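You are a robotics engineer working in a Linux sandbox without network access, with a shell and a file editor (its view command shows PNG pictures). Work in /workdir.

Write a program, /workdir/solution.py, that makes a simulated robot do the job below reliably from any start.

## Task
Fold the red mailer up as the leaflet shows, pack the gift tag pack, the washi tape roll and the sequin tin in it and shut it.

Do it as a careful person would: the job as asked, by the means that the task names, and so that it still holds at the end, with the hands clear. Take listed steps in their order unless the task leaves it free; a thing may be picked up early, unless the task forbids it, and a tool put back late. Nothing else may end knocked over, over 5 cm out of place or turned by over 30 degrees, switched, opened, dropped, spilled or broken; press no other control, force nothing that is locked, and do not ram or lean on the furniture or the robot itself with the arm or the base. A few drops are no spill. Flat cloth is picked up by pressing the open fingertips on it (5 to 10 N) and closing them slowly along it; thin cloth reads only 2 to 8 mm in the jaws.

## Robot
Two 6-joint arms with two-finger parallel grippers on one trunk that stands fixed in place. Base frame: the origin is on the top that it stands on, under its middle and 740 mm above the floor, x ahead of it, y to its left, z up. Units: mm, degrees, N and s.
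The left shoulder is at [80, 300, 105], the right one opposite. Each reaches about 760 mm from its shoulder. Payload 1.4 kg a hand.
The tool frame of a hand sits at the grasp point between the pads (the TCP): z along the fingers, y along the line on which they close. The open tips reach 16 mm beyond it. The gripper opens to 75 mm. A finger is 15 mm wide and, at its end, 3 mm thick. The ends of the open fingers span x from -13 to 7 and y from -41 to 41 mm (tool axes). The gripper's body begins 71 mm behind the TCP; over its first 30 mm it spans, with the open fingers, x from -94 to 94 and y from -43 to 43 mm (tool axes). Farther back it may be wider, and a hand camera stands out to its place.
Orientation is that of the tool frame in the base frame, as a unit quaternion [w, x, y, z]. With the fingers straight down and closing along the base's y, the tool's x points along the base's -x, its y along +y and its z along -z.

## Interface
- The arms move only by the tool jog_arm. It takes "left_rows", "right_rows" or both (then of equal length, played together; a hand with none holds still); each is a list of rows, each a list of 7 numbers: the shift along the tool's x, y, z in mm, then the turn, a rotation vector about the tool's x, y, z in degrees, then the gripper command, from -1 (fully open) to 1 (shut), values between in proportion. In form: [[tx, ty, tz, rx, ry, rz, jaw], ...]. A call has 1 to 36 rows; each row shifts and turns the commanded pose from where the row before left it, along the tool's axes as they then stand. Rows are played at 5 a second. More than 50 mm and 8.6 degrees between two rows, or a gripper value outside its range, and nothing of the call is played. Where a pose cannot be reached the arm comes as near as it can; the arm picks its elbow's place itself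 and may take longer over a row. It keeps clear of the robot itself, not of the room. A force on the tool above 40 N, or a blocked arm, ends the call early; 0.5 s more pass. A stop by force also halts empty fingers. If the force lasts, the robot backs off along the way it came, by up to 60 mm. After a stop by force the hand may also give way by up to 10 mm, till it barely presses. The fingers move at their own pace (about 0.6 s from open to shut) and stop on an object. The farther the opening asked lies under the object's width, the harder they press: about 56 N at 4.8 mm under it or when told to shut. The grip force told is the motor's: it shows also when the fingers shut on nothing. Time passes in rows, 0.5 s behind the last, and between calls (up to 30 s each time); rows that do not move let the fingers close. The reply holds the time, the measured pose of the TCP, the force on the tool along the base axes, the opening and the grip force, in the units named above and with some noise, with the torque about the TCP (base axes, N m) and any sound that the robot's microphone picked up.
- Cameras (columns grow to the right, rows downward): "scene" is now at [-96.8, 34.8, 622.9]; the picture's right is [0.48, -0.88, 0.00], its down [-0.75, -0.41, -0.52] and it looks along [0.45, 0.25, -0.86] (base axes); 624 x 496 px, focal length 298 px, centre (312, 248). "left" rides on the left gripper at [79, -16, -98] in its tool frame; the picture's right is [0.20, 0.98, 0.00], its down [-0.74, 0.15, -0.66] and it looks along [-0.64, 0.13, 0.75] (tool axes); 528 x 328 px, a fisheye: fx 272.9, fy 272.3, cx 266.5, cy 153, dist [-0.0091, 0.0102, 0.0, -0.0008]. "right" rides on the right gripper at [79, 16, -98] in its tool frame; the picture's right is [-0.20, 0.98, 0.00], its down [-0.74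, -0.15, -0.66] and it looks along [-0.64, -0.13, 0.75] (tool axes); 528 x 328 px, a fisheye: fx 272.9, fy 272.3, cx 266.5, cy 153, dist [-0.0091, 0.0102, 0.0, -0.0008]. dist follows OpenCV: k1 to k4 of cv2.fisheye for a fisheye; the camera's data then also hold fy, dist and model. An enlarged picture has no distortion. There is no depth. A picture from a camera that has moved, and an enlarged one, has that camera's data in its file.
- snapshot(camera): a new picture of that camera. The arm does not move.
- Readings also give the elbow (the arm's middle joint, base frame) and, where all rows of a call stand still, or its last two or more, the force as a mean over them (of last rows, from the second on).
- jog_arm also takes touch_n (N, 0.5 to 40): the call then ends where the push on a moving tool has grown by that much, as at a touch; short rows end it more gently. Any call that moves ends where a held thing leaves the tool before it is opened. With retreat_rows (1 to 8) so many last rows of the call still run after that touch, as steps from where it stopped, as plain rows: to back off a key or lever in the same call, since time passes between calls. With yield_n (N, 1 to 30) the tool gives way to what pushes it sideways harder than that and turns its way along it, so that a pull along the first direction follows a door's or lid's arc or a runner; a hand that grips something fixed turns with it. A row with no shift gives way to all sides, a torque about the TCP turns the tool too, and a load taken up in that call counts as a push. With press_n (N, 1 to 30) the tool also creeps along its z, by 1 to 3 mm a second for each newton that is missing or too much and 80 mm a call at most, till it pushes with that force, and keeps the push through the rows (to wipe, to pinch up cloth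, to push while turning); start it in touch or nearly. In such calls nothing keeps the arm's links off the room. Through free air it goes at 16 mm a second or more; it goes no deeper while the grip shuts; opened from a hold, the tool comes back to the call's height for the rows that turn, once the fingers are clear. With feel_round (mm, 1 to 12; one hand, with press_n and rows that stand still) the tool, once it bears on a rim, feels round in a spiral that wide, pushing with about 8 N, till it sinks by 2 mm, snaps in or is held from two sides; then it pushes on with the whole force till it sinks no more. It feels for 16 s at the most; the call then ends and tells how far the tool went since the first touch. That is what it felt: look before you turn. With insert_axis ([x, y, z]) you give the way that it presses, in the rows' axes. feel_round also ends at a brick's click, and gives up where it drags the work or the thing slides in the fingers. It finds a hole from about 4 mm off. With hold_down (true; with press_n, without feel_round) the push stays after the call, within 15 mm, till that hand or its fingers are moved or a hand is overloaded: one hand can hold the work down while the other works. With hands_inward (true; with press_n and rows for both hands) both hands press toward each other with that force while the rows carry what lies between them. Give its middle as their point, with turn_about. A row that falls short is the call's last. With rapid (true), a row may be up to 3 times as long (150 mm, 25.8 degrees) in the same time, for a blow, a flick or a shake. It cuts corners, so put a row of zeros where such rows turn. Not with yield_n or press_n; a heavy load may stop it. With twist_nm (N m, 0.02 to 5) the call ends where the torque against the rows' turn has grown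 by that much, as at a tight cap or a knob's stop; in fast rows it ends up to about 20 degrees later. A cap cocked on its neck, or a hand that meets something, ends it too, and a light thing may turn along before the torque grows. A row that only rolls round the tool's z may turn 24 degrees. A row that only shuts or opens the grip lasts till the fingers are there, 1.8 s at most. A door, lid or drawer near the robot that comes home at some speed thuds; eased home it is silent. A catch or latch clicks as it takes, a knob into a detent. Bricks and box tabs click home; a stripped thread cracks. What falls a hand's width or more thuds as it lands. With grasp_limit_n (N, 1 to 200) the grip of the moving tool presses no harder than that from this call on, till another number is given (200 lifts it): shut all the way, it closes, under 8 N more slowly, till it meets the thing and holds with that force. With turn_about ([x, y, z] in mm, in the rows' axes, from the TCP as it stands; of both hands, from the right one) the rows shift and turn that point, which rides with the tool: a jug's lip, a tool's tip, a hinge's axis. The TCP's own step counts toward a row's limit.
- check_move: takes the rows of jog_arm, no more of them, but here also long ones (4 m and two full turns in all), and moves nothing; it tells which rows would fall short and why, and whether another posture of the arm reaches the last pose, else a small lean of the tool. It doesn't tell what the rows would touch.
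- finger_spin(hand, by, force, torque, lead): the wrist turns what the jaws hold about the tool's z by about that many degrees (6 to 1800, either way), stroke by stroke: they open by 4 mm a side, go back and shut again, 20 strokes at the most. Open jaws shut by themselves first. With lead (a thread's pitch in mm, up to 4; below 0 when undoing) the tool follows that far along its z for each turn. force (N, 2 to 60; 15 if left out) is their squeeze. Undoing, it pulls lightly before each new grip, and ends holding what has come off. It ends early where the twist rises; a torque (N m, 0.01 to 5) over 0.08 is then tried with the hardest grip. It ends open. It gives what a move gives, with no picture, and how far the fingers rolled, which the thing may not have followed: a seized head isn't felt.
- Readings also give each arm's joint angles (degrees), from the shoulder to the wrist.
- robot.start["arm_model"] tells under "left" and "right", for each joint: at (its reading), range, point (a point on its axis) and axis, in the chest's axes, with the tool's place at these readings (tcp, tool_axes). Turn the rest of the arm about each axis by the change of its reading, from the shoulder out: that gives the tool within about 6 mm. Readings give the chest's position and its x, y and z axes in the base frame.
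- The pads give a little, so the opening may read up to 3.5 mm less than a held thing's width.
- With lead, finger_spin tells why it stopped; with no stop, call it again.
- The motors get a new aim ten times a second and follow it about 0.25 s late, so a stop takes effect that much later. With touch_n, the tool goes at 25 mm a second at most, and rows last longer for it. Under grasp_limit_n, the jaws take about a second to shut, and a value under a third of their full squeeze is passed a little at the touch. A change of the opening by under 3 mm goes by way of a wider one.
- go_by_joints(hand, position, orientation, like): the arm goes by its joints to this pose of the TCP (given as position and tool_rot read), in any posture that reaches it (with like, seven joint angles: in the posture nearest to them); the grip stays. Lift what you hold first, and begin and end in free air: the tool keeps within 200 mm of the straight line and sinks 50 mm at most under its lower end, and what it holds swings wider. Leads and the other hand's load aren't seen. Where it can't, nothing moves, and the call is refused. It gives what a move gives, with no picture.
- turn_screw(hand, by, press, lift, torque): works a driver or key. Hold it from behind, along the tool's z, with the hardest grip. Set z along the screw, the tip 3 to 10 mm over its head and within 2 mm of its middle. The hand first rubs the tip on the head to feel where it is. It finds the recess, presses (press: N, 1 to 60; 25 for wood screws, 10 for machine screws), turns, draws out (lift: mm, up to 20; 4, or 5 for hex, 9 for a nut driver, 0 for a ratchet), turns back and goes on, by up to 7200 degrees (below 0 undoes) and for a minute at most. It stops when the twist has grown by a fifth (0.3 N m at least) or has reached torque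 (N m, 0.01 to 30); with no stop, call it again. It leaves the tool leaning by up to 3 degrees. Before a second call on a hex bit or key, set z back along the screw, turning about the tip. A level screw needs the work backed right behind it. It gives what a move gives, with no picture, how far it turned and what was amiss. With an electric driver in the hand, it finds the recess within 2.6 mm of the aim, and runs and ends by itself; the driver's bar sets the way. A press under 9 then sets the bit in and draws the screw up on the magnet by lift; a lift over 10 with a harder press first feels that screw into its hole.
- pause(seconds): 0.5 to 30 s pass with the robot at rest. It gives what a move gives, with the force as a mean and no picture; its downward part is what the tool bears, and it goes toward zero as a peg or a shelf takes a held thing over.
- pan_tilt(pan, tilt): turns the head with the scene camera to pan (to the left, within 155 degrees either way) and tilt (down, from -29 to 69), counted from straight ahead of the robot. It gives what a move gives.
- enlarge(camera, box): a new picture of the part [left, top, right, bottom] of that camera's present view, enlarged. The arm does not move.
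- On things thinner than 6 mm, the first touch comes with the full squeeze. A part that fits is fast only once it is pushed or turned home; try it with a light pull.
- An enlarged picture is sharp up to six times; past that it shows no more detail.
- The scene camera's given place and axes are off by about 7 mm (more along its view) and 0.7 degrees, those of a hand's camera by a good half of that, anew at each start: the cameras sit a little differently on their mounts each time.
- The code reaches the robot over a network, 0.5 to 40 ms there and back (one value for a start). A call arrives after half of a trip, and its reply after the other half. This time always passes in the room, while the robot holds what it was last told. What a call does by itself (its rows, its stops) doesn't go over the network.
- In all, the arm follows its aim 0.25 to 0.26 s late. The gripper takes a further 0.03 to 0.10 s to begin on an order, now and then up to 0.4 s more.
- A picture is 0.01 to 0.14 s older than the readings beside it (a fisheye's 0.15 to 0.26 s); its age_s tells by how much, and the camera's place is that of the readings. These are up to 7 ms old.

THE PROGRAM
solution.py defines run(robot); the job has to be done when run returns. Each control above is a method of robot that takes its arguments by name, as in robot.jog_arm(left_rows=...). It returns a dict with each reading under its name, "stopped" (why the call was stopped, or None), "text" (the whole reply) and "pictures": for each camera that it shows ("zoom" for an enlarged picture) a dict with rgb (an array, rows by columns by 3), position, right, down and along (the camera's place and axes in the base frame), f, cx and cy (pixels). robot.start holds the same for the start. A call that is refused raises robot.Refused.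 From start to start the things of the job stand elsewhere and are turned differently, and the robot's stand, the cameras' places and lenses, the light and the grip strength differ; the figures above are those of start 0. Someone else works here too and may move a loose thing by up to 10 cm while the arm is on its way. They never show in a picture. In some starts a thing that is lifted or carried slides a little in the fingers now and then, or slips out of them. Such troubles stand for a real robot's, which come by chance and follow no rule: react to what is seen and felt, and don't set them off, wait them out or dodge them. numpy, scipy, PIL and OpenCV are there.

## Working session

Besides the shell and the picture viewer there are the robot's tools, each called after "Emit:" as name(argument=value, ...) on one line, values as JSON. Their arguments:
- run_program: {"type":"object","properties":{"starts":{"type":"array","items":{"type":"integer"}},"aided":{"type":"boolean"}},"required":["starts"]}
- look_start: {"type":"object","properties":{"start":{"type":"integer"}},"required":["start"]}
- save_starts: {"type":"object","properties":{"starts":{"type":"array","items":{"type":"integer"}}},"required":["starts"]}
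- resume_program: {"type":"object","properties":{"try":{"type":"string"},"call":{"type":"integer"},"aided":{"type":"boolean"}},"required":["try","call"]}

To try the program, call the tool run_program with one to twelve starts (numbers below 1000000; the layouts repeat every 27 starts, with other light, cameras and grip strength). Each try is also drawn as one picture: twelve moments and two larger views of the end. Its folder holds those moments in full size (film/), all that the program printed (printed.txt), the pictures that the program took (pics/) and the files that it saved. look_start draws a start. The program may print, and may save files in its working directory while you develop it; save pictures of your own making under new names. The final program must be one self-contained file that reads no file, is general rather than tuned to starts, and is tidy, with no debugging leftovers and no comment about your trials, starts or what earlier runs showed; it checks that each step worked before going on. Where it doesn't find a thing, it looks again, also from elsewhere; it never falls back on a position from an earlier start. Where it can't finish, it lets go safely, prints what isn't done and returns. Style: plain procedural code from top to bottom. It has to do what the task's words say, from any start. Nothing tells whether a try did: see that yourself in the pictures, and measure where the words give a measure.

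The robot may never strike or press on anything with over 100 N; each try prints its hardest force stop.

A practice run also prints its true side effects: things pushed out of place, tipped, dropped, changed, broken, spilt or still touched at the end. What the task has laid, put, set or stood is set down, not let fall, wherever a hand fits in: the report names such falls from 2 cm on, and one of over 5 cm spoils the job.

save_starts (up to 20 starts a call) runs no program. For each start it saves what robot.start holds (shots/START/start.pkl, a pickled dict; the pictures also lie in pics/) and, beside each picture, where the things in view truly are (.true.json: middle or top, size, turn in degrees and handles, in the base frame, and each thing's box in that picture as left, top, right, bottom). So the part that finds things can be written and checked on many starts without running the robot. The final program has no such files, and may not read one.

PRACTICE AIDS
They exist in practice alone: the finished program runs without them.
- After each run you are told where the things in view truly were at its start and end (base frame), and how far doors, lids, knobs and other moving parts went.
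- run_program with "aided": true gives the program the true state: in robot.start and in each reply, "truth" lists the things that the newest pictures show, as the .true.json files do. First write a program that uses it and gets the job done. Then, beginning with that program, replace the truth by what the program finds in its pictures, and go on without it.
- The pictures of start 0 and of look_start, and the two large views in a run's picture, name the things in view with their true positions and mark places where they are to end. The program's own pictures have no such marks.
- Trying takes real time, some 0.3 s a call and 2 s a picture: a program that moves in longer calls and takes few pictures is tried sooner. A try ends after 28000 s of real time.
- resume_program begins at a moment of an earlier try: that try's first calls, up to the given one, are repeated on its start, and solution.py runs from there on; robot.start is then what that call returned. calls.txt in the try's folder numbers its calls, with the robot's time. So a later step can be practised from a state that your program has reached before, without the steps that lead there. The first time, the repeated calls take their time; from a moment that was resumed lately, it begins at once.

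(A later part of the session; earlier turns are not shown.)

```bash
cd /workdir; cat my/ops.py
```

```text
def jaw_for(gap):
    return 1 - gap / 37.5


def home(hand):
    p = np.array([290., SIDE[hand] * 300, 120])
    return pose_at(hand, p, leaning(hand, p, 15))


def axes(box):
    B = turn(UP, box['yaw'])
    return B[:, 0], B[:, 1]


def pinching(hand):
    return 1 < S['last'][hand + '_width'] < 6 or DRY


def back_off(hand, by=70):
    P, R = S['cmd'][hand]
    move(hand, [(P - by * R[:, 2], R)])


def reach(hand, p, R, jaw, by=70, tip=TIP):
    swing(hand, *pose_at(hand, p - by * R[:, 2], R, tip=tip), jaw=jaw)


def pad_of(R, facing, gap):
    return TIP - np.sign(R[:, 1] @ facing) * np.array([0, gap / 2, 0])


def slide(box, goal):
    p = inside(box, 0, 0, 3)
    hand = 'left' if p[1] > -60 else 'right'
    d = np.r_[goal - p[:2], 0]
    d *= min(1.7, 190 / np.linalg.norm(d))
    R = max((leaning(hand, p + d / 2, tilt) for tilt in (0, 8, 15)), key=lambda R: min(3, *(ik(hand, *pose_at(hand, q, R))[1] for q in (p + 50 * UP, p + d + 40 * UP))))
    reach(hand, p + 20 * UP, R, 1, 30)
    p = land(hand, p, R)
    st(hand, 'touch')
    move(hand, [pose_at(hand, p + d * k, R, -4 * UP + 4 * unit(d)) for k in (0, 0.5, 1)], step=12)
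    st(hand, 'slid')
    S['held', hand] = p, R
    unpress(hand, 50)


def land(hand, p, R, tip=TIP):
    p = p * [1, 1, 0]
    move(hand, [pose_at(hand, p + 14 * UP, R, None, tip)])
    settle(hand, tries=1)
    move(hand, [pose_at(hand, p - 6 * UP, R, None, tip)], step=5)
    return p + tip_of(hand, tip)[2] * UP


def flip(hand, box, flap, x, deg, dip):
    _, hinge, d, outline = PANELS[flap]
    edge = on({**box, flap: 0}, flap, x, d[1] * (outline @ d).max(), 0) * [1, 1, 0]
    inward = -turn(UP, box['yaw']) @ d
    tipped = lambda a, R: turn(cross(UP, inward), a) @ R
    anchor_at = edge + 74 * inward + 3 * UP

    def slack(R):
        return min(ik(hand, *pose_at(hand, anchor_at + h * UP, tipped(a, R), None, pad_of(R, -inward, 74)))[1] for a, h in [(-7, 30), (-7, 0), (deg / 2, 40), (deg, 0)])

    choices = [(turn(inward, aside) @ frame(-UP, s * cross(UP, inward)), abs(aside)) for aside in (0, 6, -6, 12, -12, 18, -18) for s in (1, -1)]
    R = max(choices, key=lambda c: min(slack(c[0]), 4) - c[1] / 100 + slack(c[0]) / 1000)[0]
    say('flip slack', slack(R), R[:, 2])
    pusher, anchor = pad_of(R, inward, 74), pad_of(R, -inward, 74)
    swing(hand, *pose_at(hand, edge - 9 * inward + 35 * UP, tipped(-7, R), None, pusher), jaw=jaw_for(74))
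    p = land(hand, edge - 9 * inward, tipped(-7, R), pusher)
    move(hand, [pose_at(hand, p + k * inward, tipped(-7, R), -3 * UP + 1.5 * inward, pusher) for k in (0, 18)], step=5)
    st(hand, 'abut', pusher); expect(0, 'abut')
    p = tip_of(hand, pusher) + 74 * inward + 3 * UP
    at = lambda a, n: pose_at(hand, p, tipped(a, R), 2 * inward - n * UP, anchor)
    move(hand, [at(-dip, 6), at(-dip, 16)], step=6)
    st(hand, 'anchored', anchor); st(hand, '', pusher)
    r = grip(hand, 1, 6, grasp_limit_n=12)
    gap = r[hand + '_width']
    p, anchor = p - (74 - gap) / 2 * inward, pad_of(R, -inward, gap)
    st(hand, 'squeezed', anchor); say(r[hand + '_finger_force'])
    try:
        for group in np.array_split(np.linspace(-2, deg, 24), 4):
            if S['last'][hand + '_width'] < 53 and not DRY:
                break
            move(hand, [at(a, 20) for a in group])
            st(hand, 'flip', anchor); expect(0, 'flip', **{flap: group[-1] + 4})
        else:
            wait(2)
            move(hand, [at(0.45 * deg, 20)], step=10)
    except Setback:
        pass
    R = measured(hand)[1]
    move(hand, [pose_at(hand, tip_of(hand, anchor) + 2 * UP, R, None, anchor)] * 3, jaw=-1, grasp_limit_n=200)
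    anchor = pad_of(R, -inward, 75)
    move(hand, [pose_at(hand, p + 14 * UP, R, None, anchor), pose_at(hand, p + 45 * UP, R, None, anchor)], step=12)
    st(hand, 'flipped', anchor); expect(0, 'flipped', **{flap: deg / 2})


def pinch_front(hand, box, x, R):
    angle = np.radians(box['front'])
    edge_y, edge_z = -61.5 - 64 * np.cos(angle), 1.5 + 64 * np.sin(angle)
    depth = min(26, edge_z - 7)
    p = inside(box, x, max(edge_y + 27, -88), edge_z - depth)
    reach(hand, p, R, -1, depth + 25)
    move(hand, [pose_at(hand, p + 12 * UP, R)])
    settle(hand, tries=1)
    move(hand, [pose_at(hand, p, R)], step=10)
    st(hand, 'astride'); expect(0, 'astride')
    grip(hand, 1, 5, grasp_limit_n=16)
    st(hand, 'closing')
    move(hand, [pose_at(hand, inside(box, x, -68, 66 - depth), R)], step=5)
    grip(hand, 1, 3, grasp_limit_n=200)
    st(hand, 'gripped'); expect(0, 'gripped', front=88)


def carry(hand, box, goal):
    ex, ey = axes(box)
    C0, C1 = inside(box, 0, 0, 0), inside(goal, 0, -10, 0)
    spin = (goal['yaw'] - box['yaw'] + 180) % 360 - 180

    def route(P, R):
        turns = [(t, turn(UP, t * spin)) for t in np.linspace(0, 1, 11)]
        return [(C0 + t * (C1 - C0) + Q @ (P - C0), Q @ R) for t, Q in turns]

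    p = inside(box, 0, -80, 50)
    choices = [(turn(ey, aside) @ frame(-UP, s * ex), abs(aside)) for aside in (0, 10, -10, 20, -20) for s in (1, -1)]
    slack = lambda R: min(ik(hand, *pose)[1] for pose in route(*pose_at(hand, p, R)))
    R = max(choices, key=lambda c: min(slack(c[0]), 6) - c[1] / 100 + slack(c[0]) / 1000)[0]
    pinch_front(hand, box, 24 * np.sign(ex @ (BASE[hand] - C0)), R)
    p = tip_of(hand)
    p = p + (-64 - (p - C0) @ ey) * ey + 4 * UP
    move(hand, route(*pose_at(hand, p, R)), step=20)
    settle(hand, tries=1)
    shift(hand, -4 * UP)
    st(hand, 'carried'); expect(0, 'carried', **goal)
    P, R = S['cmd'][hand]
    move(hand, [(P - 18 * turn(UP, spin) @ ey, R)] * 3, jaw=-1)
    back_off(hand, 40)
    st(hand, 'left'); expect(0, 'left', front=44)


def hold_wall(box, hand, goal):
    ex, ey = axes(box)
    m = -SIDE[hand]
    y = -61.5 - 32 * np.cos(np.radians(box['front']))
    p = on(box, 'floor', 35 * m, y, 22)
    R = tool(hand, p, lean(-m * ex, 32), ey)
    reach(hand, p, R, -1, 70)
    move(hand, [pose_at(hand, p, R)], step=15)
    settle(hand, tries=1)
    st(hand, 'astride'); expect(0, 'astride')
    R = turn(ex, 7) @ R
    move(hand, [pose_at(hand, p + (-64 - y) * 0.6 * ey + 4 * UP, R)] * 2, jaw=0)
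    grip(hand, 1, 3, grasp_limit_n=16)
    grip(hand, 1, 2, grasp_limit_n=200)
    z = tip_of(hand)[2]
    p, R = on(goal, 'floor', 35 * m, -64.5, z), turn(UP, goal['yaw'] - box['yaw']) @ R
    move(hand, [pose_at(hand, p + 6 * UP, R)], step=15)
    settle(hand, tries=1)
    move(hand, [pose_at(hand, p, R), pose_at(hand, p, R, -14 * UP)], step=10)
    S['held', hand] = p, R
    st(hand, 'held'); expect(0, 'held', front=83, **goal)


def fold_ear(box, hand, wall):
    ex, ey = axes(box)
    m, d = -SIDE[hand], PANELS[wall][2][1]
    ear = (wall + ' ear', m)
    spot = lambda a, r, off=0: on({**box, ear: a}, ear, m * (95 + r), d * 88, -off)
    R = frame(lean(-m * ex, 56), -ey) if d > 0 else tool(hand, spot(0, 40), lean(-m * ex, 54), ey)
    swung = lambda a: turn(UP, -m * (d > 0) * np.clip((a - 30) / 2.2, 0, 42)) @ R
    start = box.get(ear, 0)
    reach(hand, spot(start, 46, 16), R, 1, 60)
    move(hand, [pose_at(hand, spot(start, 46, 16), R)])
    settle(hand, tries=1)
    st(hand, 'by'); expect(0, 'by')
    for group in [(20, 45), (70, 95), (120, 148)]:
        move(hand, [pose_at(hand, spot(a, 42), swung(a), 3 * unit(spot(a, 42, -1) - spot(a, 42))) for a in group], step=8)
        st(hand, 'ear'); expect(0, 'ear', **{wall[0] + 'e_' + 'pm'[m < 0]: group[-1]})
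    wait(5); st(hand, '5s')
    move(hand, [pose_at(hand, spot(a, r), swung(a)) for a, r in [(130, 46), (95, 50), (60, 60)]], step=15)
    back_off(hand, 50)
    st(hand, 'free'); expect(0, 'free', **{wall[0] + 'e_' + 'pm'[m < 0]: 88})


def square_back(box, hand, seconds):
    ex, ey = axes(box)
    m = -SIDE[hand]
    R = frame(lean(-m * ex, 60), -ey)
    at = lambda x, y, z, F=None: pose_at(hand, on(box, 'floor', m * x, y, z), R, F)
    swing(hand, *at(135, 105, 55), jaw=1)
    move(hand, [at(80, 105, 36)], step=15)
    st(hand, 'behind'); expect(0, 'behind')
    move(hand, [at(80, 68, 40, -2 * ey), at(80, 66, 40, -5 * ey)], step=8)
    wait(seconds); st(hand, 'square'); expect(0, 'square', back=90)
    move(hand, [at(80, 66, 40), at(85, 88, 40), at(150, 88, 50)], step=8)
    st(hand, 'free'); expect(0, 'free', back=85)


def sideways(box, hand, tilt, forward=0):
    ex, ey = axes(box)
    return turn(ex, forward) @ frame(lean(SIDE[hand] * ex, tilt), -ey)


def upright_front(box, hand):
    ex, ey = axes(box)
    p, R = S['held', hand]
    p, R = S['held', hand] = p + 3 * ey, turn(ex, -8) @ R
    move(hand, [pose_at(hand, p, R), pose_at(hand, p, R, -14 * UP)], step=8)
    st(hand, 'upright'); expect(0, 'upright', front=90)


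def roll_side(box, hand):
    holder, m = OTHER[hand], -SIDE[hand]
    held, square = S['held', holder]
    pivot, Q = inside(box, -98 * m, 0, 0), turn(axes(box)[1], -9 * m)
    below = lambda x: pose_at(hand, inside(box, x * m, 0, 14), sideways(box, hand, 56))
    reach(hand, inside(box, 250 * m, 0, 14), sideways(box, hand, 56), 1, 30)
    move(holder, [pose_at(holder, held, square), pose_at(holder, pivot + Q @ (held - pivot) + 3 * UP, Q @ square)], step=8)
    move(hand, [below(250)])
    settle(hand, tries=1)
    st(hand, 'tilted')
    move(hand, [below(208)], step=10)
    st(hand, 'under'); expect(0, 'under')
    upright_front(box, holder)

    def at(o, t, i, tilt, forward, newtons, tip=TIP):
        shape = {**box, ('outer', m): o, ('top', m): t, ('inner', m): i}
        return pose_at(hand, on(shape, ('inner', m), 208 * m, -5, 0), sideways(box, hand, tilt, forward), newtons * fold(shape)['inner', m][0][:, 2], tip)

    for shapes in [[(20, 3, 5, 56, 0, 1), (40, 5, 10, 52, 0, 1)], [(62, 8, 12, 45, 5, 2), (82, 12, 18, 35, 12, 2)], [(85, 25, 30, 20, 20, 3), (85, 40, 45, 5, 25, 4)]]:
        move(hand, [at(*s) for s in shapes], step=8)
        o, t, i = shapes[-1][:3]
        st(hand, 'roll'); expect(0, 'roll', **{k + '_' + 'pm'[m < 0]: v for k, v in dict(outer=o, top=t, inner=i).items()})
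    for gap in (20, 40, 58):
        move(hand, [at(85, 40, 45, 0, 25, 4, pad_of(sideways(box, hand, 0, 25), m * axes(box)[0], gap))] * 2, jaw=jaw_for(gap))
    st(hand, 'open'); expect(0, 'open')


def catch_side(box, hand):
    m = -SIDE[hand]
    out, start = m * axes(box)[0], box['outer', m]
    upright_front(box, OTHER[hand])

    def at(angle, off, newtons=0):
        R = sideways(box, hand, np.clip(98 - angle, 0, 58), np.clip(angle - 55, 0, 25))
        p = on({**box, ('outer', m): angle}, ('outer', m), 148 * m, -5, 0)
        return pose_at(hand, p + off * out, R, -newtons * out, pad_of(R, -out, 72))

    swing(hand, *at(start, 60), jaw=jaw_for(72))
    move(hand, [at(start, 20)], step=15)
    settle(hand, tries=1)
    st(hand, 'by'); expect(0, 'by')
    for angle in np.linspace(start, 88, 4)[1:]:
        move(hand, [at(angle, 0, 2)], step=8)
        st(hand, 'catch'); expect(0, 'catch', **{'outer_' + 'pm'[m < 0]: angle})


def comb_side(box, hand):
    m, R = -SIDE[hand], sideways(box, hand, 0, 25)
    for z, gap in [(55, 58), (40, 50), (30, 40), (24, 32)]:
        move(hand, [pose_at(hand, inside(box, 104 * m, -5, z), R, -3 * UP, pad_of(R, -m * axes(box)[0], gap))], step=5, jaw=jaw_for(gap))
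        st(hand, 'comb'); expect(0, 'comb')


def lock_side(box, hand):
    at = lambda z: pose_at(hand, inside(box, -94 * SIDE[hand], -5, z), sideways(box, hand, 0, 25))
    clicks = S['clicks']
    for newtons in (6, 3, 12):
        move(hand, [at(24)], step=6)
        for _ in range(7):
            squeezed = grip(hand, 1, 3, grasp_limit_n=200)[hand + '_width']; st(hand, 'squeeze')
            if squeezed <= 11.5:
                break
            grip(hand, 1, 3, grasp_limit_n=5)
        if squeezed < 6 and not DRY:
            break
        grip(hand, 1, 3, grasp_limit_n=newtons)
        move(hand, [at(0)], step=3); st(hand, 'drag')
        grip(hand, jaw_for(14)); st(hand, 'eased')
        if DRY or S['clicks'] > clicks:
            break
        move(hand, [at(36)], step=8)
    expect(0, 'pinch', **{k + '_' + 'pm'[SIDE[hand] > 0]: 90 for k in ('outer', 'top', 'inner')})
    grip(hand, jaw_for(36 if S['clicks'] > clicks else 70), grasp_limit_n=200)
    back_off(hand, 90)
    st(hand, 'done')


def unload(hand):
    R = S.pop(('held', hand), measured(hand))[1]
    move(hand, [pose_at(hand, tip_of(hand), R)], step=15)


def set_down(hand):
    if S.pop(('load', hand), False) and S['last'][hand + '_width'] > 12:
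        shift(hand, -tip_of(hand)[2] * UP, step=5, touch_n=8)


def part_fingers(hand):
    grip(hand, jaw_for(np.clip(S['last'][hand + '_width'] + 12, 40, 75)), grasp_limit_n=200); expect(0, 'parted', **({'front': 50} if abs(S['box'].get(('inner', 1), 0)) < 45 and S['box'].get('front', 0) > 70 else {}))


def let_go(hand):
    unload(hand)
    part_fingers(hand)
    leave(hand)


def leave(hand):
    p, R = tip_of(hand) * [1, 1, 0] + 105 * UP, S['cmd'][hand][1]
    move(hand, [pose_at(hand, p + [0, 40 * SIDE[hand], 0], R), pose_at(hand, p + [-20, 170 * SIDE[hand], 0], R)])
    swing(hand, *home(hand))


def pin_floor(box, hand):
    ey = axes(box)[1]
    p = inside(box, 10 * SIDE[hand], -15, 3)
    R = tool(hand, p, lean(ey, 43), ey)
    reach(hand, p + 12 * UP, R, 1, 80)
    press(hand, p, R, 18, 4 * ey)
    st(hand, 'hold'); expect(0, 'hold')


def over_crease(box, hand, r, angle):
    return on({**box, 'back': angle}, 'back', 15 * SIDE[hand], 61.5 + r, 0)


def facing_crease(box, hand, tilt):
    ey = axes(box)[1]
    return frame(lean(-ey, tilt), tool(hand, over_crease(box, hand, 260, 5), lean(-ey, 55), UP)[:, 0])


def lift_lid(box, hand):
    pad = pad_of(facing_crease(box, hand, 55), UP, 40)
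    below = lambda r, z, tilt: pose_at(hand, over_crease(box, hand, r, 0) + z * UP, facing_crease(box, hand, tilt), None, pad)
    swing(hand, *below(258, 40, 58), jaw=jaw_for(40))
    level = np.clip(58 * np.sin(np.radians(box['tuck'])) - 4, 9, 16)
    move(hand, [below(258, level, 60)])
    settle(hand, tries=1)
    st(hand, 'level', pad)
    move(hand, [below(222, level + 2, 62)], step=8)
    st(hand, 'under', pad); expect(0, 'under', lid=8)

    def at(back, lid, tuck):
        p = on({**box, 'back': back, 'lid': lid, 'tuck': tuck}, 'tuck', 15 * SIDE[hand], 280)
        return pose_at(hand, p, facing_crease(box, hand, 90 - back - lid - tuck))

    move(hand, [at(4, 8, 14)], step=12)
    grip(hand, 1, 3)
    st(hand, 'pinched'); expect(0, 'pinched', back=5, lid=15, tuck=6)
    for back, lid, tuck in [(25, 12, 0), (50, 10, -5), (75, 8, -22)]:
        move(hand, [at(back - short, lid, tuck) for short in (14, 7, 0)], step=20)
        st(hand, 'arc'); expect(0, 'arc', back=back, lid=lid, tuck=tuck)
    move(hand, [at(60, 10, -12), at(48, 10, -5), at(35, 10, 0)], step=20)
    grip(hand, jaw_for(30), 2)
    back_off(hand, 45)
    st(hand, 'off'); expect(0, 'off', back=38, lid=8, tuck=0)


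def crease_back(box, hand, utmost):
    def at(r, angle, tilt, aside=0, newtons=0):
        R = turn(UP, SIDE[hand] * aside) @ facing_crease(box, hand, tilt)
        return pose_at(hand, over_crease(box, hand, r, angle), R, newtons * fold({**box, 'back': angle})['back'][0][:, 2])

    move(hand, [at(280, 20, 62, 5), at(265, 12, 66, 10), at(215, 13, 70, 15)], step=25, jaw=1)
    st(hand, 'low'); expect(0, 'low', back=25, lid=0)
    move(hand, [at(205, 35, 78, 20), at(195, 54, 80, 20)], step=20)
    st(hand, 'lifted'); expect(0, 'lifted', back=54)
    move(hand, [at(140, 54, 80, 20), at(90, 52, 76, 18), at(54, 50, 70, 12)], step=15)
    st(hand, 'down'); expect(0, 'down', back=52)
    for angle, tilt, newtons in [(70, 64, 5), (90, 60, 5), (115, 55, 6), (135, 48, 7), (147, 42, 9), (159, 37, utmost)]:
        move(hand, [at(48, angle, tilt, 0, newtons)], step=8)
        st(hand, 'over'); expect(0, 'over', back=angle, lid=5)
    wait(8); st(hand, 'dwell')
    move(hand, [at(52, 115, 52), at(55, 85, 58), at(75, 55, 60), at(140, 30, 55)], step=15)
    st(hand, 'free'); expect(0, 'free', back=80)


def inside(box, x, y, z):
    return on(box, 'floor', x, y, z)


def grasp_for(hand, p, yaw, tilt):
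    out = unit((p - BASE[hand]) * [1, 1, 0])
    ways = [turn(UP, a) @ out for a in range(-90, 91, 15)] if yaw is None else [turn(UP, yaw + a)[:, 0] for a in (0, 180)]

    def merit(R):
        P = pose_at(hand, p, R)[0]
        camera = P + R @ [79, 0, -98] - BASE[hand]
        return min(ik(hand, P, R)[1], ik(hand, P - 85 * R[:, 2], R)[1], (np.hypot(*camera[:2]) - 100) / 2, 15) + 2 * R[:, 2] @ out

    return max((frame(lean(d, t), -d) for d in ways for t in (tilt, tilt - 10)), key=merit)


def hover(hand, name, p, yaw, tilt):
    for _ in range(3):
        reach(hand, p, grasp_for(hand, p, yaw, tilt), -1, 85)
        wait(0.5)
        view, before = snap(hand), p
        score, p, yaw = locate_item(view, name, p[:2] - 130, p[:2] + 130)
        keep('hover', hand, view, name=name); say('HOVER', name, '%.2f' % score, p, yaw, true_item(name))
        if score < 0.5:
            break
        if np.linalg.norm(p - before) < 15:
            return p, grasp_for(hand, p, yaw, tilt)
    raise Setback(f'the {name} is not under the hand')


def holding(hand):
    width = S['last'][hand + '_width']
    if not 38 < width < 58 and not DRY:
        raise Setback('nothing in the fingers')
    return width


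def pick(hand, p, R):
    move(hand, [pose_at(hand, p + 22 * UP, R)])
    settle(hand, tries=1)
    move(hand, [pose_at(hand, p - 4 * UP, R)], step=7)
    say('down', tip_of(hand), force(hand))
    if tip_of(hand)[2] > 20:
        raise Setback('a finger came down on something')
    move(hand, [pose_at(hand, np.r_[p[:2], tip_of(hand)[2] + 3], R)])
    grip(hand, 1, 5, grasp_limit_n=20)
    say('gripped', tip_of(hand), S['last'][hand + '_width'])
    holding(hand)
    S['load', hand] = True
    move(hand, [pose_at(hand, p + 32 * UP, R)], step=15)


def placing(box, hand, x, y, z, tilt):
    ey = axes(box)[1]
    return pose_at(hand, inside(box, -SIDE[hand] * x, y, z), frame(lean(ey, tilt), -ey))


def place(box, hand, x, y, tilt):
    at = lambda x, y, z, more=0: placing(box, hand, x, y, z, tilt + more)
    over = min(y, 0) - 25
    swing(hand, *at(190, over, 42))
    holding(hand); expect(0, 'beside')
    move(hand, [at(175, over, 95), at(x, over, 95)])
    expect(0, 'above')
    move(hand, [at(x, y - 5, 75, 4)])
    settle(hand, tries=1)
    holding(hand); expect(0, 'above')
    move(hand, [at(x, y, 28)], step=15)
    settle(hand, tries=1); st(hand, 'low')
    move(hand, [at(x, y, 3)], step=6)
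    st(hand, 'down')
    del S['load', hand]
    grip(hand, jaw_for(S['last'][hand + '_width'] + 12 if S['last'][hand + '_width'] > 38 else 60), grasp_limit_n=200)
    expect(0, 'open')
    move(hand, [at(x, y, 30), at(x, y - 3, 52)], step=10)


def nudge(box, hand, y, tilt):
    at = lambda x, z: placing(box, hand, x, y, z, tilt)
    move(hand, [at(-20, 50)], step=10, jaw=1)
    settle(hand, tries=1)
    move(hand, [at(-20, 15)], step=8)
    st(hand, 'before'); expect(0, 'before')
    move(hand, [at(19, 15)], step=6)
    settle(hand, tries=1)
    st(hand, 'nudged'); expect(0, 'nudged')
    move(hand, [at(8, 16), at(8, 52)], step=10)


def withdraw(box, hand):
    P, R = S['cmd'][hand]
    ex, ey = axes(box)
    P = P + 25 * UP - 8 * ey
    out = P + 25 * UP - (20 + max(0, (P - inside(box, 0, 0, 0)) @ ey)) * ey
    move(hand, [(P, R), (out, R), (out - SIDE[hand] * 190 * ex, R)])


def hold_box(box, hand, goal):
    ex, ey = axes(box)
    m = -SIDE[hand]
    p = inside(box, 45 * m, -63, 42)
    R = tool(hand, p, lean(-m * ex, 32), ey)
    swing(hand, *pose_at(hand, inside(box, 220 * m, -85, 105), R), jaw=jaw_for(50))
    move(hand, [pose_at(hand, inside(box, 80 * m, -68, 100), R)])
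    move(hand, [pose_at(hand, p, R)], step=15)
    settle(hand, tries=1)
    grip(hand, 1, grasp_limit_n=200)
    S['held', hand] = p, R
    bring(box, hand, goal)


def bring(box, hand, goal):
    p, R = inside(goal, -45 * SIDE[hand], -63, 42), turn(UP, goal['yaw'] - box['yaw']) @ S['held', hand][1]
    move(hand, [pose_at(hand, p + 2 * UP, R)], step=15)
    settle(hand, tries=1)
    move(hand, [pose_at(hand, p, R, -8 * UP)] * 2, step=10)
    S['held', hand] = p, R
    st(hand, 'held'); expect(0, 'held', **goal)


def wing_spot(box, hand, angle, r, off=0):
    m = -SIDE[hand]
    return on({**box, ('wing', m): angle}, ('wing', m), m * (87 + r), 192, -off)


def bend_wings(box):
    ex = axes(box)[0]
    now = {h: box.get(('wing', -SIDE[h]), 0) for h in BASE}

    def at(hand, angle, r=30):
        R = turn(UP, SIDE[hand] * angle) @ frame(lean(SIDE[hand] * ex, 55), -UP)
        return pose_at(hand, wing_spot(box, hand, angle, r, -1.5), R)

    play({h: joint_path(h, *at(h, now[h], 100)) for h in BASE}, dict.fromkeys(BASE, jaw_for(56)))
    both(lambda h: at(h, now[h]), step=20)
    settle_both()
    st('left', 'astride'); expect(0, 'astride')
    both(*[S['cmd'].get] * 4, jaw=1, grasp_limit_n=25)
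    st('left', 'pinched'); st('right', '')
    for goal in (dict(left=122, right=35), dict(left=56, right=122), dict(left=58, right=58)):
        both(*[lambda h, t=t: at(h, now[h] + t * (goal[h] - now[h])) for t in np.linspace(0, 1, 11)[1:]], step=15)
        now = goal
        st('left', 'bent'); st('right', ''); expect(0, 'bent', wing_m=now['left'], wing_p=now['right'])
    both(*[S['cmd'].get] * 2, jaw=jaw_for(40), grasp_limit_n=200)
    both(lambda h: at(h, now[h], 85), lambda h: at(h, 20, 125))
    st('left', 'free'); expect(0, 'free')


def crease_wings(box):
    ex, ey = axes(box)
    R = {h: frame(lean(SIDE[h] * ex, 72), -UP) for h in BASE}
    start = {h: box.get(('wing', -SIDE[h]), 0) for h in BASE}

    def at(hand, angle, r, gap, newtons=0, off=0):
        return pose_at(hand, wing_spot(box, hand, angle, r) - off * SIDE[hand] * ex, R[hand], newtons * SIDE[hand] * ex, pad_of(R[hand], ey, gap))

    tips = lambda tag, gap: [st(h, tag, pad_of(R[h], ey, gap)) for h in BASE]
    play({h: joint_path(h, *at(h, start[h], 38, 62, 0, 45)) for h in BASE}, dict.fromkeys(BASE, jaw_for(62)))
    both(lambda h: at(h, start[h], 38, 62, 0, 16), step=15)
    settle_both()
    tips('by', 62); expect(0, 'by')
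    for angles in [(75, 90), (100, 112)]:
        both(*[lambda h, a=a: at(h, a, 38, 62, 3) for a in angles], step=6)
        tips('pushed', 62); expect(0, 'pushed', wing_m=angles[-1], wing_p=angles[-1])
    for angle, gap in [(130, 42), (146, 30), (162, 18)]:
        both(*[lambda h: at(h, angle, 41, gap, 3)] * 3, step=6, jaw=jaw_for(gap), grasp_limit_n=14)
        tips('over', gap); expect(0, 'over', wing_m=angle, wing_p=angle)
    wait(4); tips('4s', gap)
    for angle, r, gap in [(150, 40, 24), (136, 38, 31), (118, 34, 35)]:
        both(*[lambda h: at(h, angle, r, gap)] * 2, step=6, jaw=jaw_for(gap), grasp_limit_n=200)
        tips('easing', gap)
    both(lambda h: at(h, 90, 30, gap), lambda h: at(h, 90, 30, gap, 0, 14), step=5)
    tips('eased', gap)
    both(lambda h: at(h, 90, 30, gap, 0, 70), step=20)
    tips('free', gap); expect(0, 'free', wing_m=92, wing_p=92)


def fold_tuck(box, hand):
    m = -SIDE[hand]
    ex, ey = axes(box)
    p = on(box, 'tuck', 55 * m, 278)
    R = frame(lean(-m * ex, 66), -UP)

    def at(lid, tuck, F=None):
        shape = {**box, 'lid': lid, 'tuck': tuck}
        return pose_at(hand, on(shape, 'tuck', 55 * m, 278), turn(ex, box['back'] + lid + tuck - 90) @ R, F)

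    reach(hand, p, R, jaw_for(60), 60)
    move(hand, [pose_at(hand, p, R)], step=15)
    settle(hand, tries=1)
    grip(hand, 1)
    st(hand, 'pinched'); expect(0, 'pinched')
    for group in [[(-4, 15), (-8, 30), (-12, 50)], [(-16, 70), (-20, 90), (-22, 104)]]:
        move(hand, [at(*a) for a in group], step=10)
        st(hand, 'tuck'); expect(0, 'tuck', lid=group[-1][0], tuck=group[-1][1])
    wait(5); st(hand, '5s')
    move(hand, [at(-12, 80), at(0, 52)], step=12)
    grip(hand, jaw_for(40)); back_off(hand, 60)
    st(hand, 'free'); expect(0, 'free', lid=0, tuck=50)


def pointing(way, azimuth, tilt, roll):
    d = turn(UP, azimuth) @ way
    return frame(lean(d, tilt), turn(lean(d, tilt), roll) @ -d)


def back_stop(box, hand):
    ex, ey = axes(box)
    m = -SIDE[hand]
    R = pointing(-m * ex, 35 * m, 63, 50 * m)
    at = lambda x, y, z, F=None: pose_at(hand, inside(box, m * x, y, z), R, F)
    swing(hand, *at(115, 105, 55), jaw=1)
    expect(0, 'beside')
    move(hand, [at(46, 84, 38)])
    settle(hand, tries=1)
    move(hand, [at(46, 63 + 38 * np.cos(np.radians(box['back'])), 38)], step=6)
    st(hand, 'behind'); expect(0, 'behind')


def shut(box, hand):
    s = SIDE[hand]
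    ex, ey = axes(box)
    leant = lambda tilt, aside: turn(ex, tilt) @ frame(lean(s * ex, aside), -s * ex)

    x, y, _ = inside(box, 0, 38 * np.cos(np.radians(box['back'])), 0)
    square = {**box, 'x': x, 'y': y, 'back': 90}

    def astride(lid, tuck, tilt, aside, widest):
        shape, R = {**(box if lid < 8 else square), 'lid': lid, 'tuck': tuck}, leant(tilt, aside)
        p, n = on(shape, 'tuck', 40 * s, 289 if tuck < 100 else 284, -2), fold(shape)['lid'][0][:, 2]
        gap = min(widest, (on(shape, 'lid', 0, 200, 0) - p) @ n / (turn(ex, tilt) @ ey @ n))
        return pose_at(hand, p, R, fold(shape)['tuck'][0][:, 2], pad_of(R, ey, widest if tuck < 100 else gap)), widest if tuck < 100 else gap

    def on_lid(lid, tilt, gap, newtons, off=0):
        R = leant(tilt, 10)
        return pose_at(hand, on({**square, 'lid': lid}, 'lid', 35 * s, 208, -off), R, -newtons * UP, pad_of(R, -ey, gap))

    ajar = box.get('lid', 0)
    (P, R), gap = astride(ajar, box['tuck'], 12, np.clip(42 - 0.4 * ajar, 24, 42), 60)
    swing(hand, P + 25 * UP - 125 * s * ex, R, jaw=jaw_for(gap))
    move(hand, [(P + 25 * UP, R), (P + 12 * UP, R)])
    settle(hand, tries=1)
    st(hand, 'over'); expect(0, 'over')
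    for lid, tuck, *hold in [(10, 66, 10, 38, 60), (24, 70, 8, 32, 60), (38, 72, 10, 26, 60), (38, 95, 10, 24, 52), (38, 122, 10, 22, 60),
                             (50, 124, 21, 14, 60), (61, 124, 30, 10, 60)]:
        if lid < min(ajar, 38):
            continue
        pose, gap = astride(max(lid, ajar), tuck, *hold)
        move(hand, [pose, pose], step=5, jaw=jaw_for(gap))
        if lid in (24, 50):
            settle(hand, tries=1)
        st(hand, 'lower', pad_of(pose[1], ey, gap)); expect(0, 'lower', back=90, lid=max(lid, ajar), tuck=tuck)
    for lid, tilt, gap in [(70, 30, 40), (74, 12, 43), (79, 0, 57), (84, -4, 72)]:
        move(hand, [on_lid(lid, tilt, gap, 3)] * 2, step=5, jaw=jaw_for(gap))
        st(hand, 'enter', pad_of(R, -ey, gap)); expect(0, 'enter', lid=lid, tuck=98)
    move(hand, [on_lid(91, -4, gap, 10)], step=5)
    st(hand, 'shut', pad_of(R, -ey, gap)); expect(0, 'shut', lid=90, tuck=90)
    wait(2)
    move(hand, [on_lid(90, -4, gap, 0), on_lid(90, 0, gap, 0, 35)], step=10)
    st(hand, 'off')


def press_home(box, hand):
    ex, ey = axes(box)
    R = turn(ex, 35) @ frame(lean(SIDE[hand] * ex, 10), -SIDE[hand] * ex)
    at = lambda y, z, F=None: pose_at(hand, inside(box, 40 * SIDE[hand], y, z), R, F)
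    swing(hand, *at(-92, 105), jaw=1)
    move(hand, [at(-92, 48)], step=20)
    settle(hand, tries=1)
    move(hand, [at(-65, 48)], step=6)
    stop = S['cmd'][OTHER[hand]]
    play({hand: [at(-63, 48, n * ey) for n in (2, 4, 6, 6)], OTHER[hand]: [pose_at(OTHER[hand], *stop, -n * ey, 0 * TIP) for n in (1, 2, 4, 4)]})
    st(hand, 'squared'); expect(0, 'squared')
    play({hand: dense(S['cmd'][hand], [at(-68, 48), at(-88, 48), at(-88, 95)], 15), OTHER[hand]: [stop]})
    press(hand, inside(box, 30 * SIDE[hand], -40, 70), R, 10)
    st(hand, 'pressed'); expect(0, 'pressed')
    height = tip_of(hand)[2]
    unpress(hand, 55)
    if height > 71:
        raise Setback('the lid does not go down')
```

```bash
cd /workdir; cat my/main2.py
```

```text
BENCH = dict(x=275, y=0, yaw=270)
ITEMS = {'gift tag pack': (20, -4, 30), 'washi tape roll': (-12, 26, 42), 'sequin tin': (-35, -22, 18)}
DIPS = 0, -1.5, 1.5
TABLE = (-120, -750), (600, 750)


def attempts(what, count=3):
    yield from range(count)
    raise Unfinished(what)


def tried(step, *args):
    try:
        step(*args)
        return True
    except Setback as setback:
        print('setback:', setback); say('SETBACK', step.__name__, setback)
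        clear_hands()
        return False


def go_home(*hands):
    play({h: joint_path(h, *home(h)) for h in hands or BASE})
    for hand in hands or BASE:
        settle(hand, 25, 2)


def clear_hands():
    for hand in sorted(BASE, key=lambda h: ('held', h) in S):
        if np.linalg.norm(S['cmd'][hand][0] - home(hand)[0]) > 25:
            for step in (unload, set_down, part_fingers, back_off, leave):
                with suppress(Setback):
                    step(hand)


def look(*outcomes):
    before = S['box']
    priors = [{**before, **outcome} for outcome in (*outcomes, {})]
    spread = dict(x=8, y=8, yaw=3, **{wall: 3 for wall in ('front', 'back') if before.get(wall, 0) > 10})
    if any(('held', hand) in S for hand in BASE):
        spread.pop('front', None)
    spread.update({k: np.clip(abs(v - before.get(k, 0)) / 3, 6, 15) for outcome in outcomes for k, v in outcome.items()})
    for wide in (0, 1):
        view = close_up(np.vstack([rim_points(prior) for prior in priors]), 25 + 25 * wide)
        box = best_fit(view, priors, spread)
        if misfit(view, box) < 700:
            break
        spin = (priors[0]['yaw'] - before['yaw'] + 180) % 360 - 180
        on_the_way = lambda t: dict(yaw=before['yaw'] + t * spin, **{k: before[k] + t * (priors[0][k] - before[k]) for k in 'xy'})
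        priors = [box] + [{**prior, **on_the_way(t)} for prior in (priors[0], before) for t in (0, 0.33, 0.67, 1)]
        spread = {**{k: 2 * v for k, v in spread.items()}, 'x': 35, 'y': 35, 'yaw': 15}
    S['box'] = {**box, 'yaw': (box['yaw'] + 30) % 360 - 30}
    looked(view, S['box'], misfit(view, box), wide)
    return S['box']


def angle(panel):
    return S['box'].get(panel, 0)


def find_blank():
    for pan, tilt in [(15, 62), (-25, 62), (50, 60), (0, 45)]:
        score, box = locate_blank(head(pan, tilt))
        if score > 0.45:
            S['box'], quality = fit_edges(close_up(rim_points(box), 12), box, dict(x=30, y=30, yaw=15), (16, 10, 6, 3))
            say('blank', show(S['box']), '%.2f %.2f' % (score, quality), 'true', ts())
            return S['box']
    raise Unfinished('find the mailer')


def centre_blank():
    for _ in range(5):
        box = find_blank()
        goal = np.array([np.clip(box['x'] + 10, 215, 255), 10])
        if np.linalg.norm(goal - [box['x'], box['y']]) < 40:
            return
        tried(slide, box, goal)
        go_home()
    find_blank()


def calibrate():
    for _ in attempts('match the cameras to the arms', 2):
        scene = close_up(rim_points(S['box']), 12)
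        pictures = {hand: [] for hand in BASE}
        for hand, m in SIDE.items():
            for x, y, z, azimuth, tilt, roll in VIEWPOINTS:
                swing(hand, *pose_at(hand, [x, m * y, z], pointing(np.array([1., 0, 0]), m * azimuth, tilt, m * roll)), jaw=-1)
                wait(0.5)
                pictures[hand].append(snap(hand))
            go_home(hand)
        solved = solve_errors(S['box'], scene, pictures)
        if solved:
            break
        find_blank()
    S['box'], S['error'] = solved
    for hand in BASE:
        sync(hand)
    set_gauge(S['box']); say(S['error'])
    head(15, 62)


def raise_front():
    for attempt in attempts('raise the front wall', 7):
        if angle('front') > 17:
            return
        box = S['box']
        edge = inside(box, 0, -125, 0)
        hand = min(BASE, key=lambda h: np.linalg.norm(edge - BASE[h]))
        tried(flip, hand, box, 'front', 30 * np.sign(axes(box)[0] @ (BASE[hand] - edge)), 52, 4 + DIPS[attempt % 3])
        go_home()
        look({'front': 35})


def lies_at(goal, mm=25, degrees=12):
    box = S['box']
    return np.hypot(box['x'] - goal['x'], box['y'] - goal['y']) < mm and abs((box['yaw'] - goal['yaw'] + 180) % 360 - 180) < degrees


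def turn_blank(hand, goal):
    for _ in attempts('turn the blank', 4):
        if lies_at(goal, 35, 15):
            return
        raise_front()
        if tried(carry, hand, S['box'], goal):
            leave(hand)
        look({**goal, 'front': 42})


def raise_back(hand):
    creases = 0
    for attempt in attempts('raise the back wall', 8):
        if angle('back') > 84.5 - 2.5 * creases * (creases > 1):
            return
        if angle('back') < 15:
            tried(flip, hand, S['box'], 'tuck', 25 * SIDE[hand], 40, 5 + DIPS[attempt % 3])
            go_home()
            if look({'tuck': 15})['tuck'] < 3:
                continue
        tried(bend_back, hand, OTHER[hand], 20 if creases else 14)
        S['box'].update(lid=0, tuck=0)
        creases += look({'back': 86, ('back ear', 1): -10, ('back ear', -1): -10}, {'back': 35})['back'] > 60


def bend_back(hand, holder, utmost):
    pin_floor(S['box'], holder)
    box = look()
    if angle('back') < 15:
        lift_lid(box, hand)
        box = look({'back': 30, 'lid': 4, 'tuck': 0})
    else:
        swing(hand, *pose_at(hand, over_crease(box, hand, 290, 25), facing_crease(box, hand, 60)), jaw=1)
    if angle('back') > 15:
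        crease_back(box, hand, utmost)
    go_home(hand)
    unpress(holder, 15)
    back_off(holder, 80)
    go_home(holder)


def steady_front(hand):
    if ('held', hand) in S:
        return
    for _ in attempts('take hold of the front wall'):
        if tried(hold_wall, S['box'], hand, BENCH):
            S['box']['front'] = 83
            look(BENCH)
            if pinching(hand) and lies_at(BENCH):
                return
            let_go(hand)
        look({**BENCH, 'front': 45})


def turn_in_ear(hand, wall):
    ear = wall + ' ear', -SIDE[hand]
    for _ in attempts(f'fold a {wall} ear in'):
        if angle(ear) > 70:
            S['box'][ear] = 90
            return
        steady_front(OTHER[hand])
        tried(fold_ear, S['box'], hand, wall)
        look({ear: 97} if wall == 'front' else {ear: 88, 'back': angle('back') - 8})


def build_side(hand):
    box = S['box']
    (roll_side if angle(('outer', -SIDE[hand])) < 15 else catch_side)(box, hand)
    comb_side(box, hand)
    lock_side(box, hand)
    go_home(hand)
    let_go(OTHER[hand])


def erect_side(hand):
    side = [(name, -SIDE[hand]) for name in ('outer', 'top', 'inner')]
    for attempt in attempts('lock a side wall', 4):
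        steady_front(OTHER[hand])
        if angle('back') < 86:
            tried(square_back, S['box'], hand, 30 if attempt else 5)
            look({'back': 86})
        steady_front(OTHER[hand])
        tried(build_side, hand)
        curled = dict(zip(side, (48, 42, 64)))
        look(dict(zip(side, (90, 90, 90)), front=85, back=88), {**curled, 'front': 55}, curled)
        if angle(side[0]) > 75:
            S['box'].update(zip(side, (90, 90, 90)))
            return


def spot_items(view):
    for name in ITEMS:
        score, *place = locate_item(view, name, *TABLE)
        say('spot', name, '%.2f' % score, *place, true_item(name))
        if score > 0.5:
            S['seen'][name] = place


def search(name):
    if name not in S['seen']:
        go_home()
        spot_items(snap('scene'))
        spot_items(close_up(rim_points(S['box']), 25))
    for x, y in [*S['spots'], (220, 470), (220, -470), (70, 580), (70, -580)]:
        hand = 'left' if y > 0 else 'right'
        out = np.array([x, y, 0]) - BASE[hand]
        p = BASE[hand] + unit(out) * np.clip(np.linalg.norm(out), 230, 340) + 150 * UP
        if name not in S['seen']:
            for roll in (90, -90):
                swing(hand, *pose_at(hand, p, leaning(hand, p, 5, roll)), jaw=-1)
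                wait(0.5)
                spot_items(snap(hand))
            go_home(hand)
    return S['seen'].pop(name, None)


def in_box(p):
    return (abs((p - inside(S['box'], 0, 0, 0)) @ turn(UP, S['box']['yaw']))[:2] < [90, 60]).all()


def fetch(hand, name, p, yaw):
    x, y, tilt = ITEMS[name]
    pick(hand, *hover(hand, name, p, yaw, min(tilt, 32)))
    box = look()
    place(box, hand, x, y, tilt)
    if yaw is not None:
        nudge(box, hand, y, tilt)
    withdraw(box, hand)


def pack(name):
    for _ in attempts(f'pack the {name}', 5):
        place = search(name)
        if place and in_box(place[0]):
            return
        if place and tried(fetch, S.setdefault('packer', 'left' if place[0][1] > 0 else 'right'), name, *place):
            look(); item_log(name)
            return


def fold_wings():
    wings = [('wing', m) for m in (1, -1)]
    for _ in attempts('fold the lid wings', 4):
        if min(map(angle, wings)) < 42:
            tried(bend_wings, S['box'])
            look(dict.fromkeys(wings, 58))
        if min(map(angle, wings)) > 42:
            tried(crease_wings, S['box'])
            go_home()
            look(dict.fromkeys(wings, 93))
        if min(map(angle, wings)) > 84:
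            S['box'].update(dict.fromkeys(wings, 93))
            return


def bend_tuck():
    for goal in [dict(x=285, y=-15, yaw=270)]:
        hold_box(S['box'], 'right', goal)
        fold_tuck(look(goal), 'left')
    go_home('left')
    goal = dict(x=268, y=-10, yaw=252)
    bring(look({'tuck': 52, 'back': 85}), 'right', goal)
    let_go('right')


def close_lid():
    back_stop(S['box'], 'right')
    if look().get('lid', 0) < 75:
        shut(S['box'], 'left')
        go_home('left')
        look(dict(lid=90, tuck=90, back=90), dict(lid=50, tuck=65))
    if angle('lid') < 75:
        raise Setback('the lid sprang open')
    press_home(S['box'], 'left')
    go_home('left')
    back_off('right', 90)
    go_home()


def survey():
    S['seen'] = {}
    spot_items(prepare(S['robot'].start['pictures']['scene'], 'scene'))
    S['spots'] = [p[:2] for p, _ in S['seen'].values()]
    go_home()
    centre_blank()
    calibrate()
    S['turner'] = 'right' if S['box']['yaw'] <= 90 else 'left'; mark('calibrated')


def front_up():
    hand = S['turner']
    raise_front()
    turn_blank(hand, dict(x=270, y=95 * SIDE[hand], yaw=90 + 90 * SIDE[hand])); mark('sideways')


def back_up():
    hand = S['turner']
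    raise_back(OTHER[hand])
    turn_blank(hand, dict(x=285, y=55 * SIDE[hand], yaw=90 + 138 * SIDE[hand]))
    turn_blank(hand, dict(x=280, y=0, yaw=270)); mark('benched')


def ears():
    for hand in BASE:
        if ('held', hand) in S:
            go_home(OTHER[hand])
            let_go(hand)
            look({'front': 50})
        turn_in_ear(hand, 'front')
        turn_in_ear(hand, 'back')
    mark('ears')


def side1(): erect_side('right'); mark('side1')
def side2(): erect_side('left'); mark('erected')


def packing():
    for name in ITEMS:
        pack(name)
    go_home(); mark('packed')


def wings():
    fold_wings()
    for _ in attempts('fold the tuck flap'):
        tried(bend_tuck)
        if look(dict(x=268, y=-10, yaw=252, tuck=52))['tuck'] > 35:
            break
    mark('folded')


def close():
    for _ in attempts('shut the lid'):
        done = tried(close_lid)
        if look(dict(lid=90, tuck=90, back=90), dict(lid=50, tuck=65))['lid'] > 78 and done:
            break


ALL = STAGES = 'survey front_up back_up ears side1 side2 packing wings close'


def job():
    for stage in (STAGES if STATE else ALL).split(): globals()[stage]()


def run(robot):
    begin(robot)
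    try:
        job()
        print('done')
    except (Setback, Unfinished) as e:
        print('NOT DONE', e); say('NOT DONE', e)
        clear_hands()
    finally:
        dump()
```

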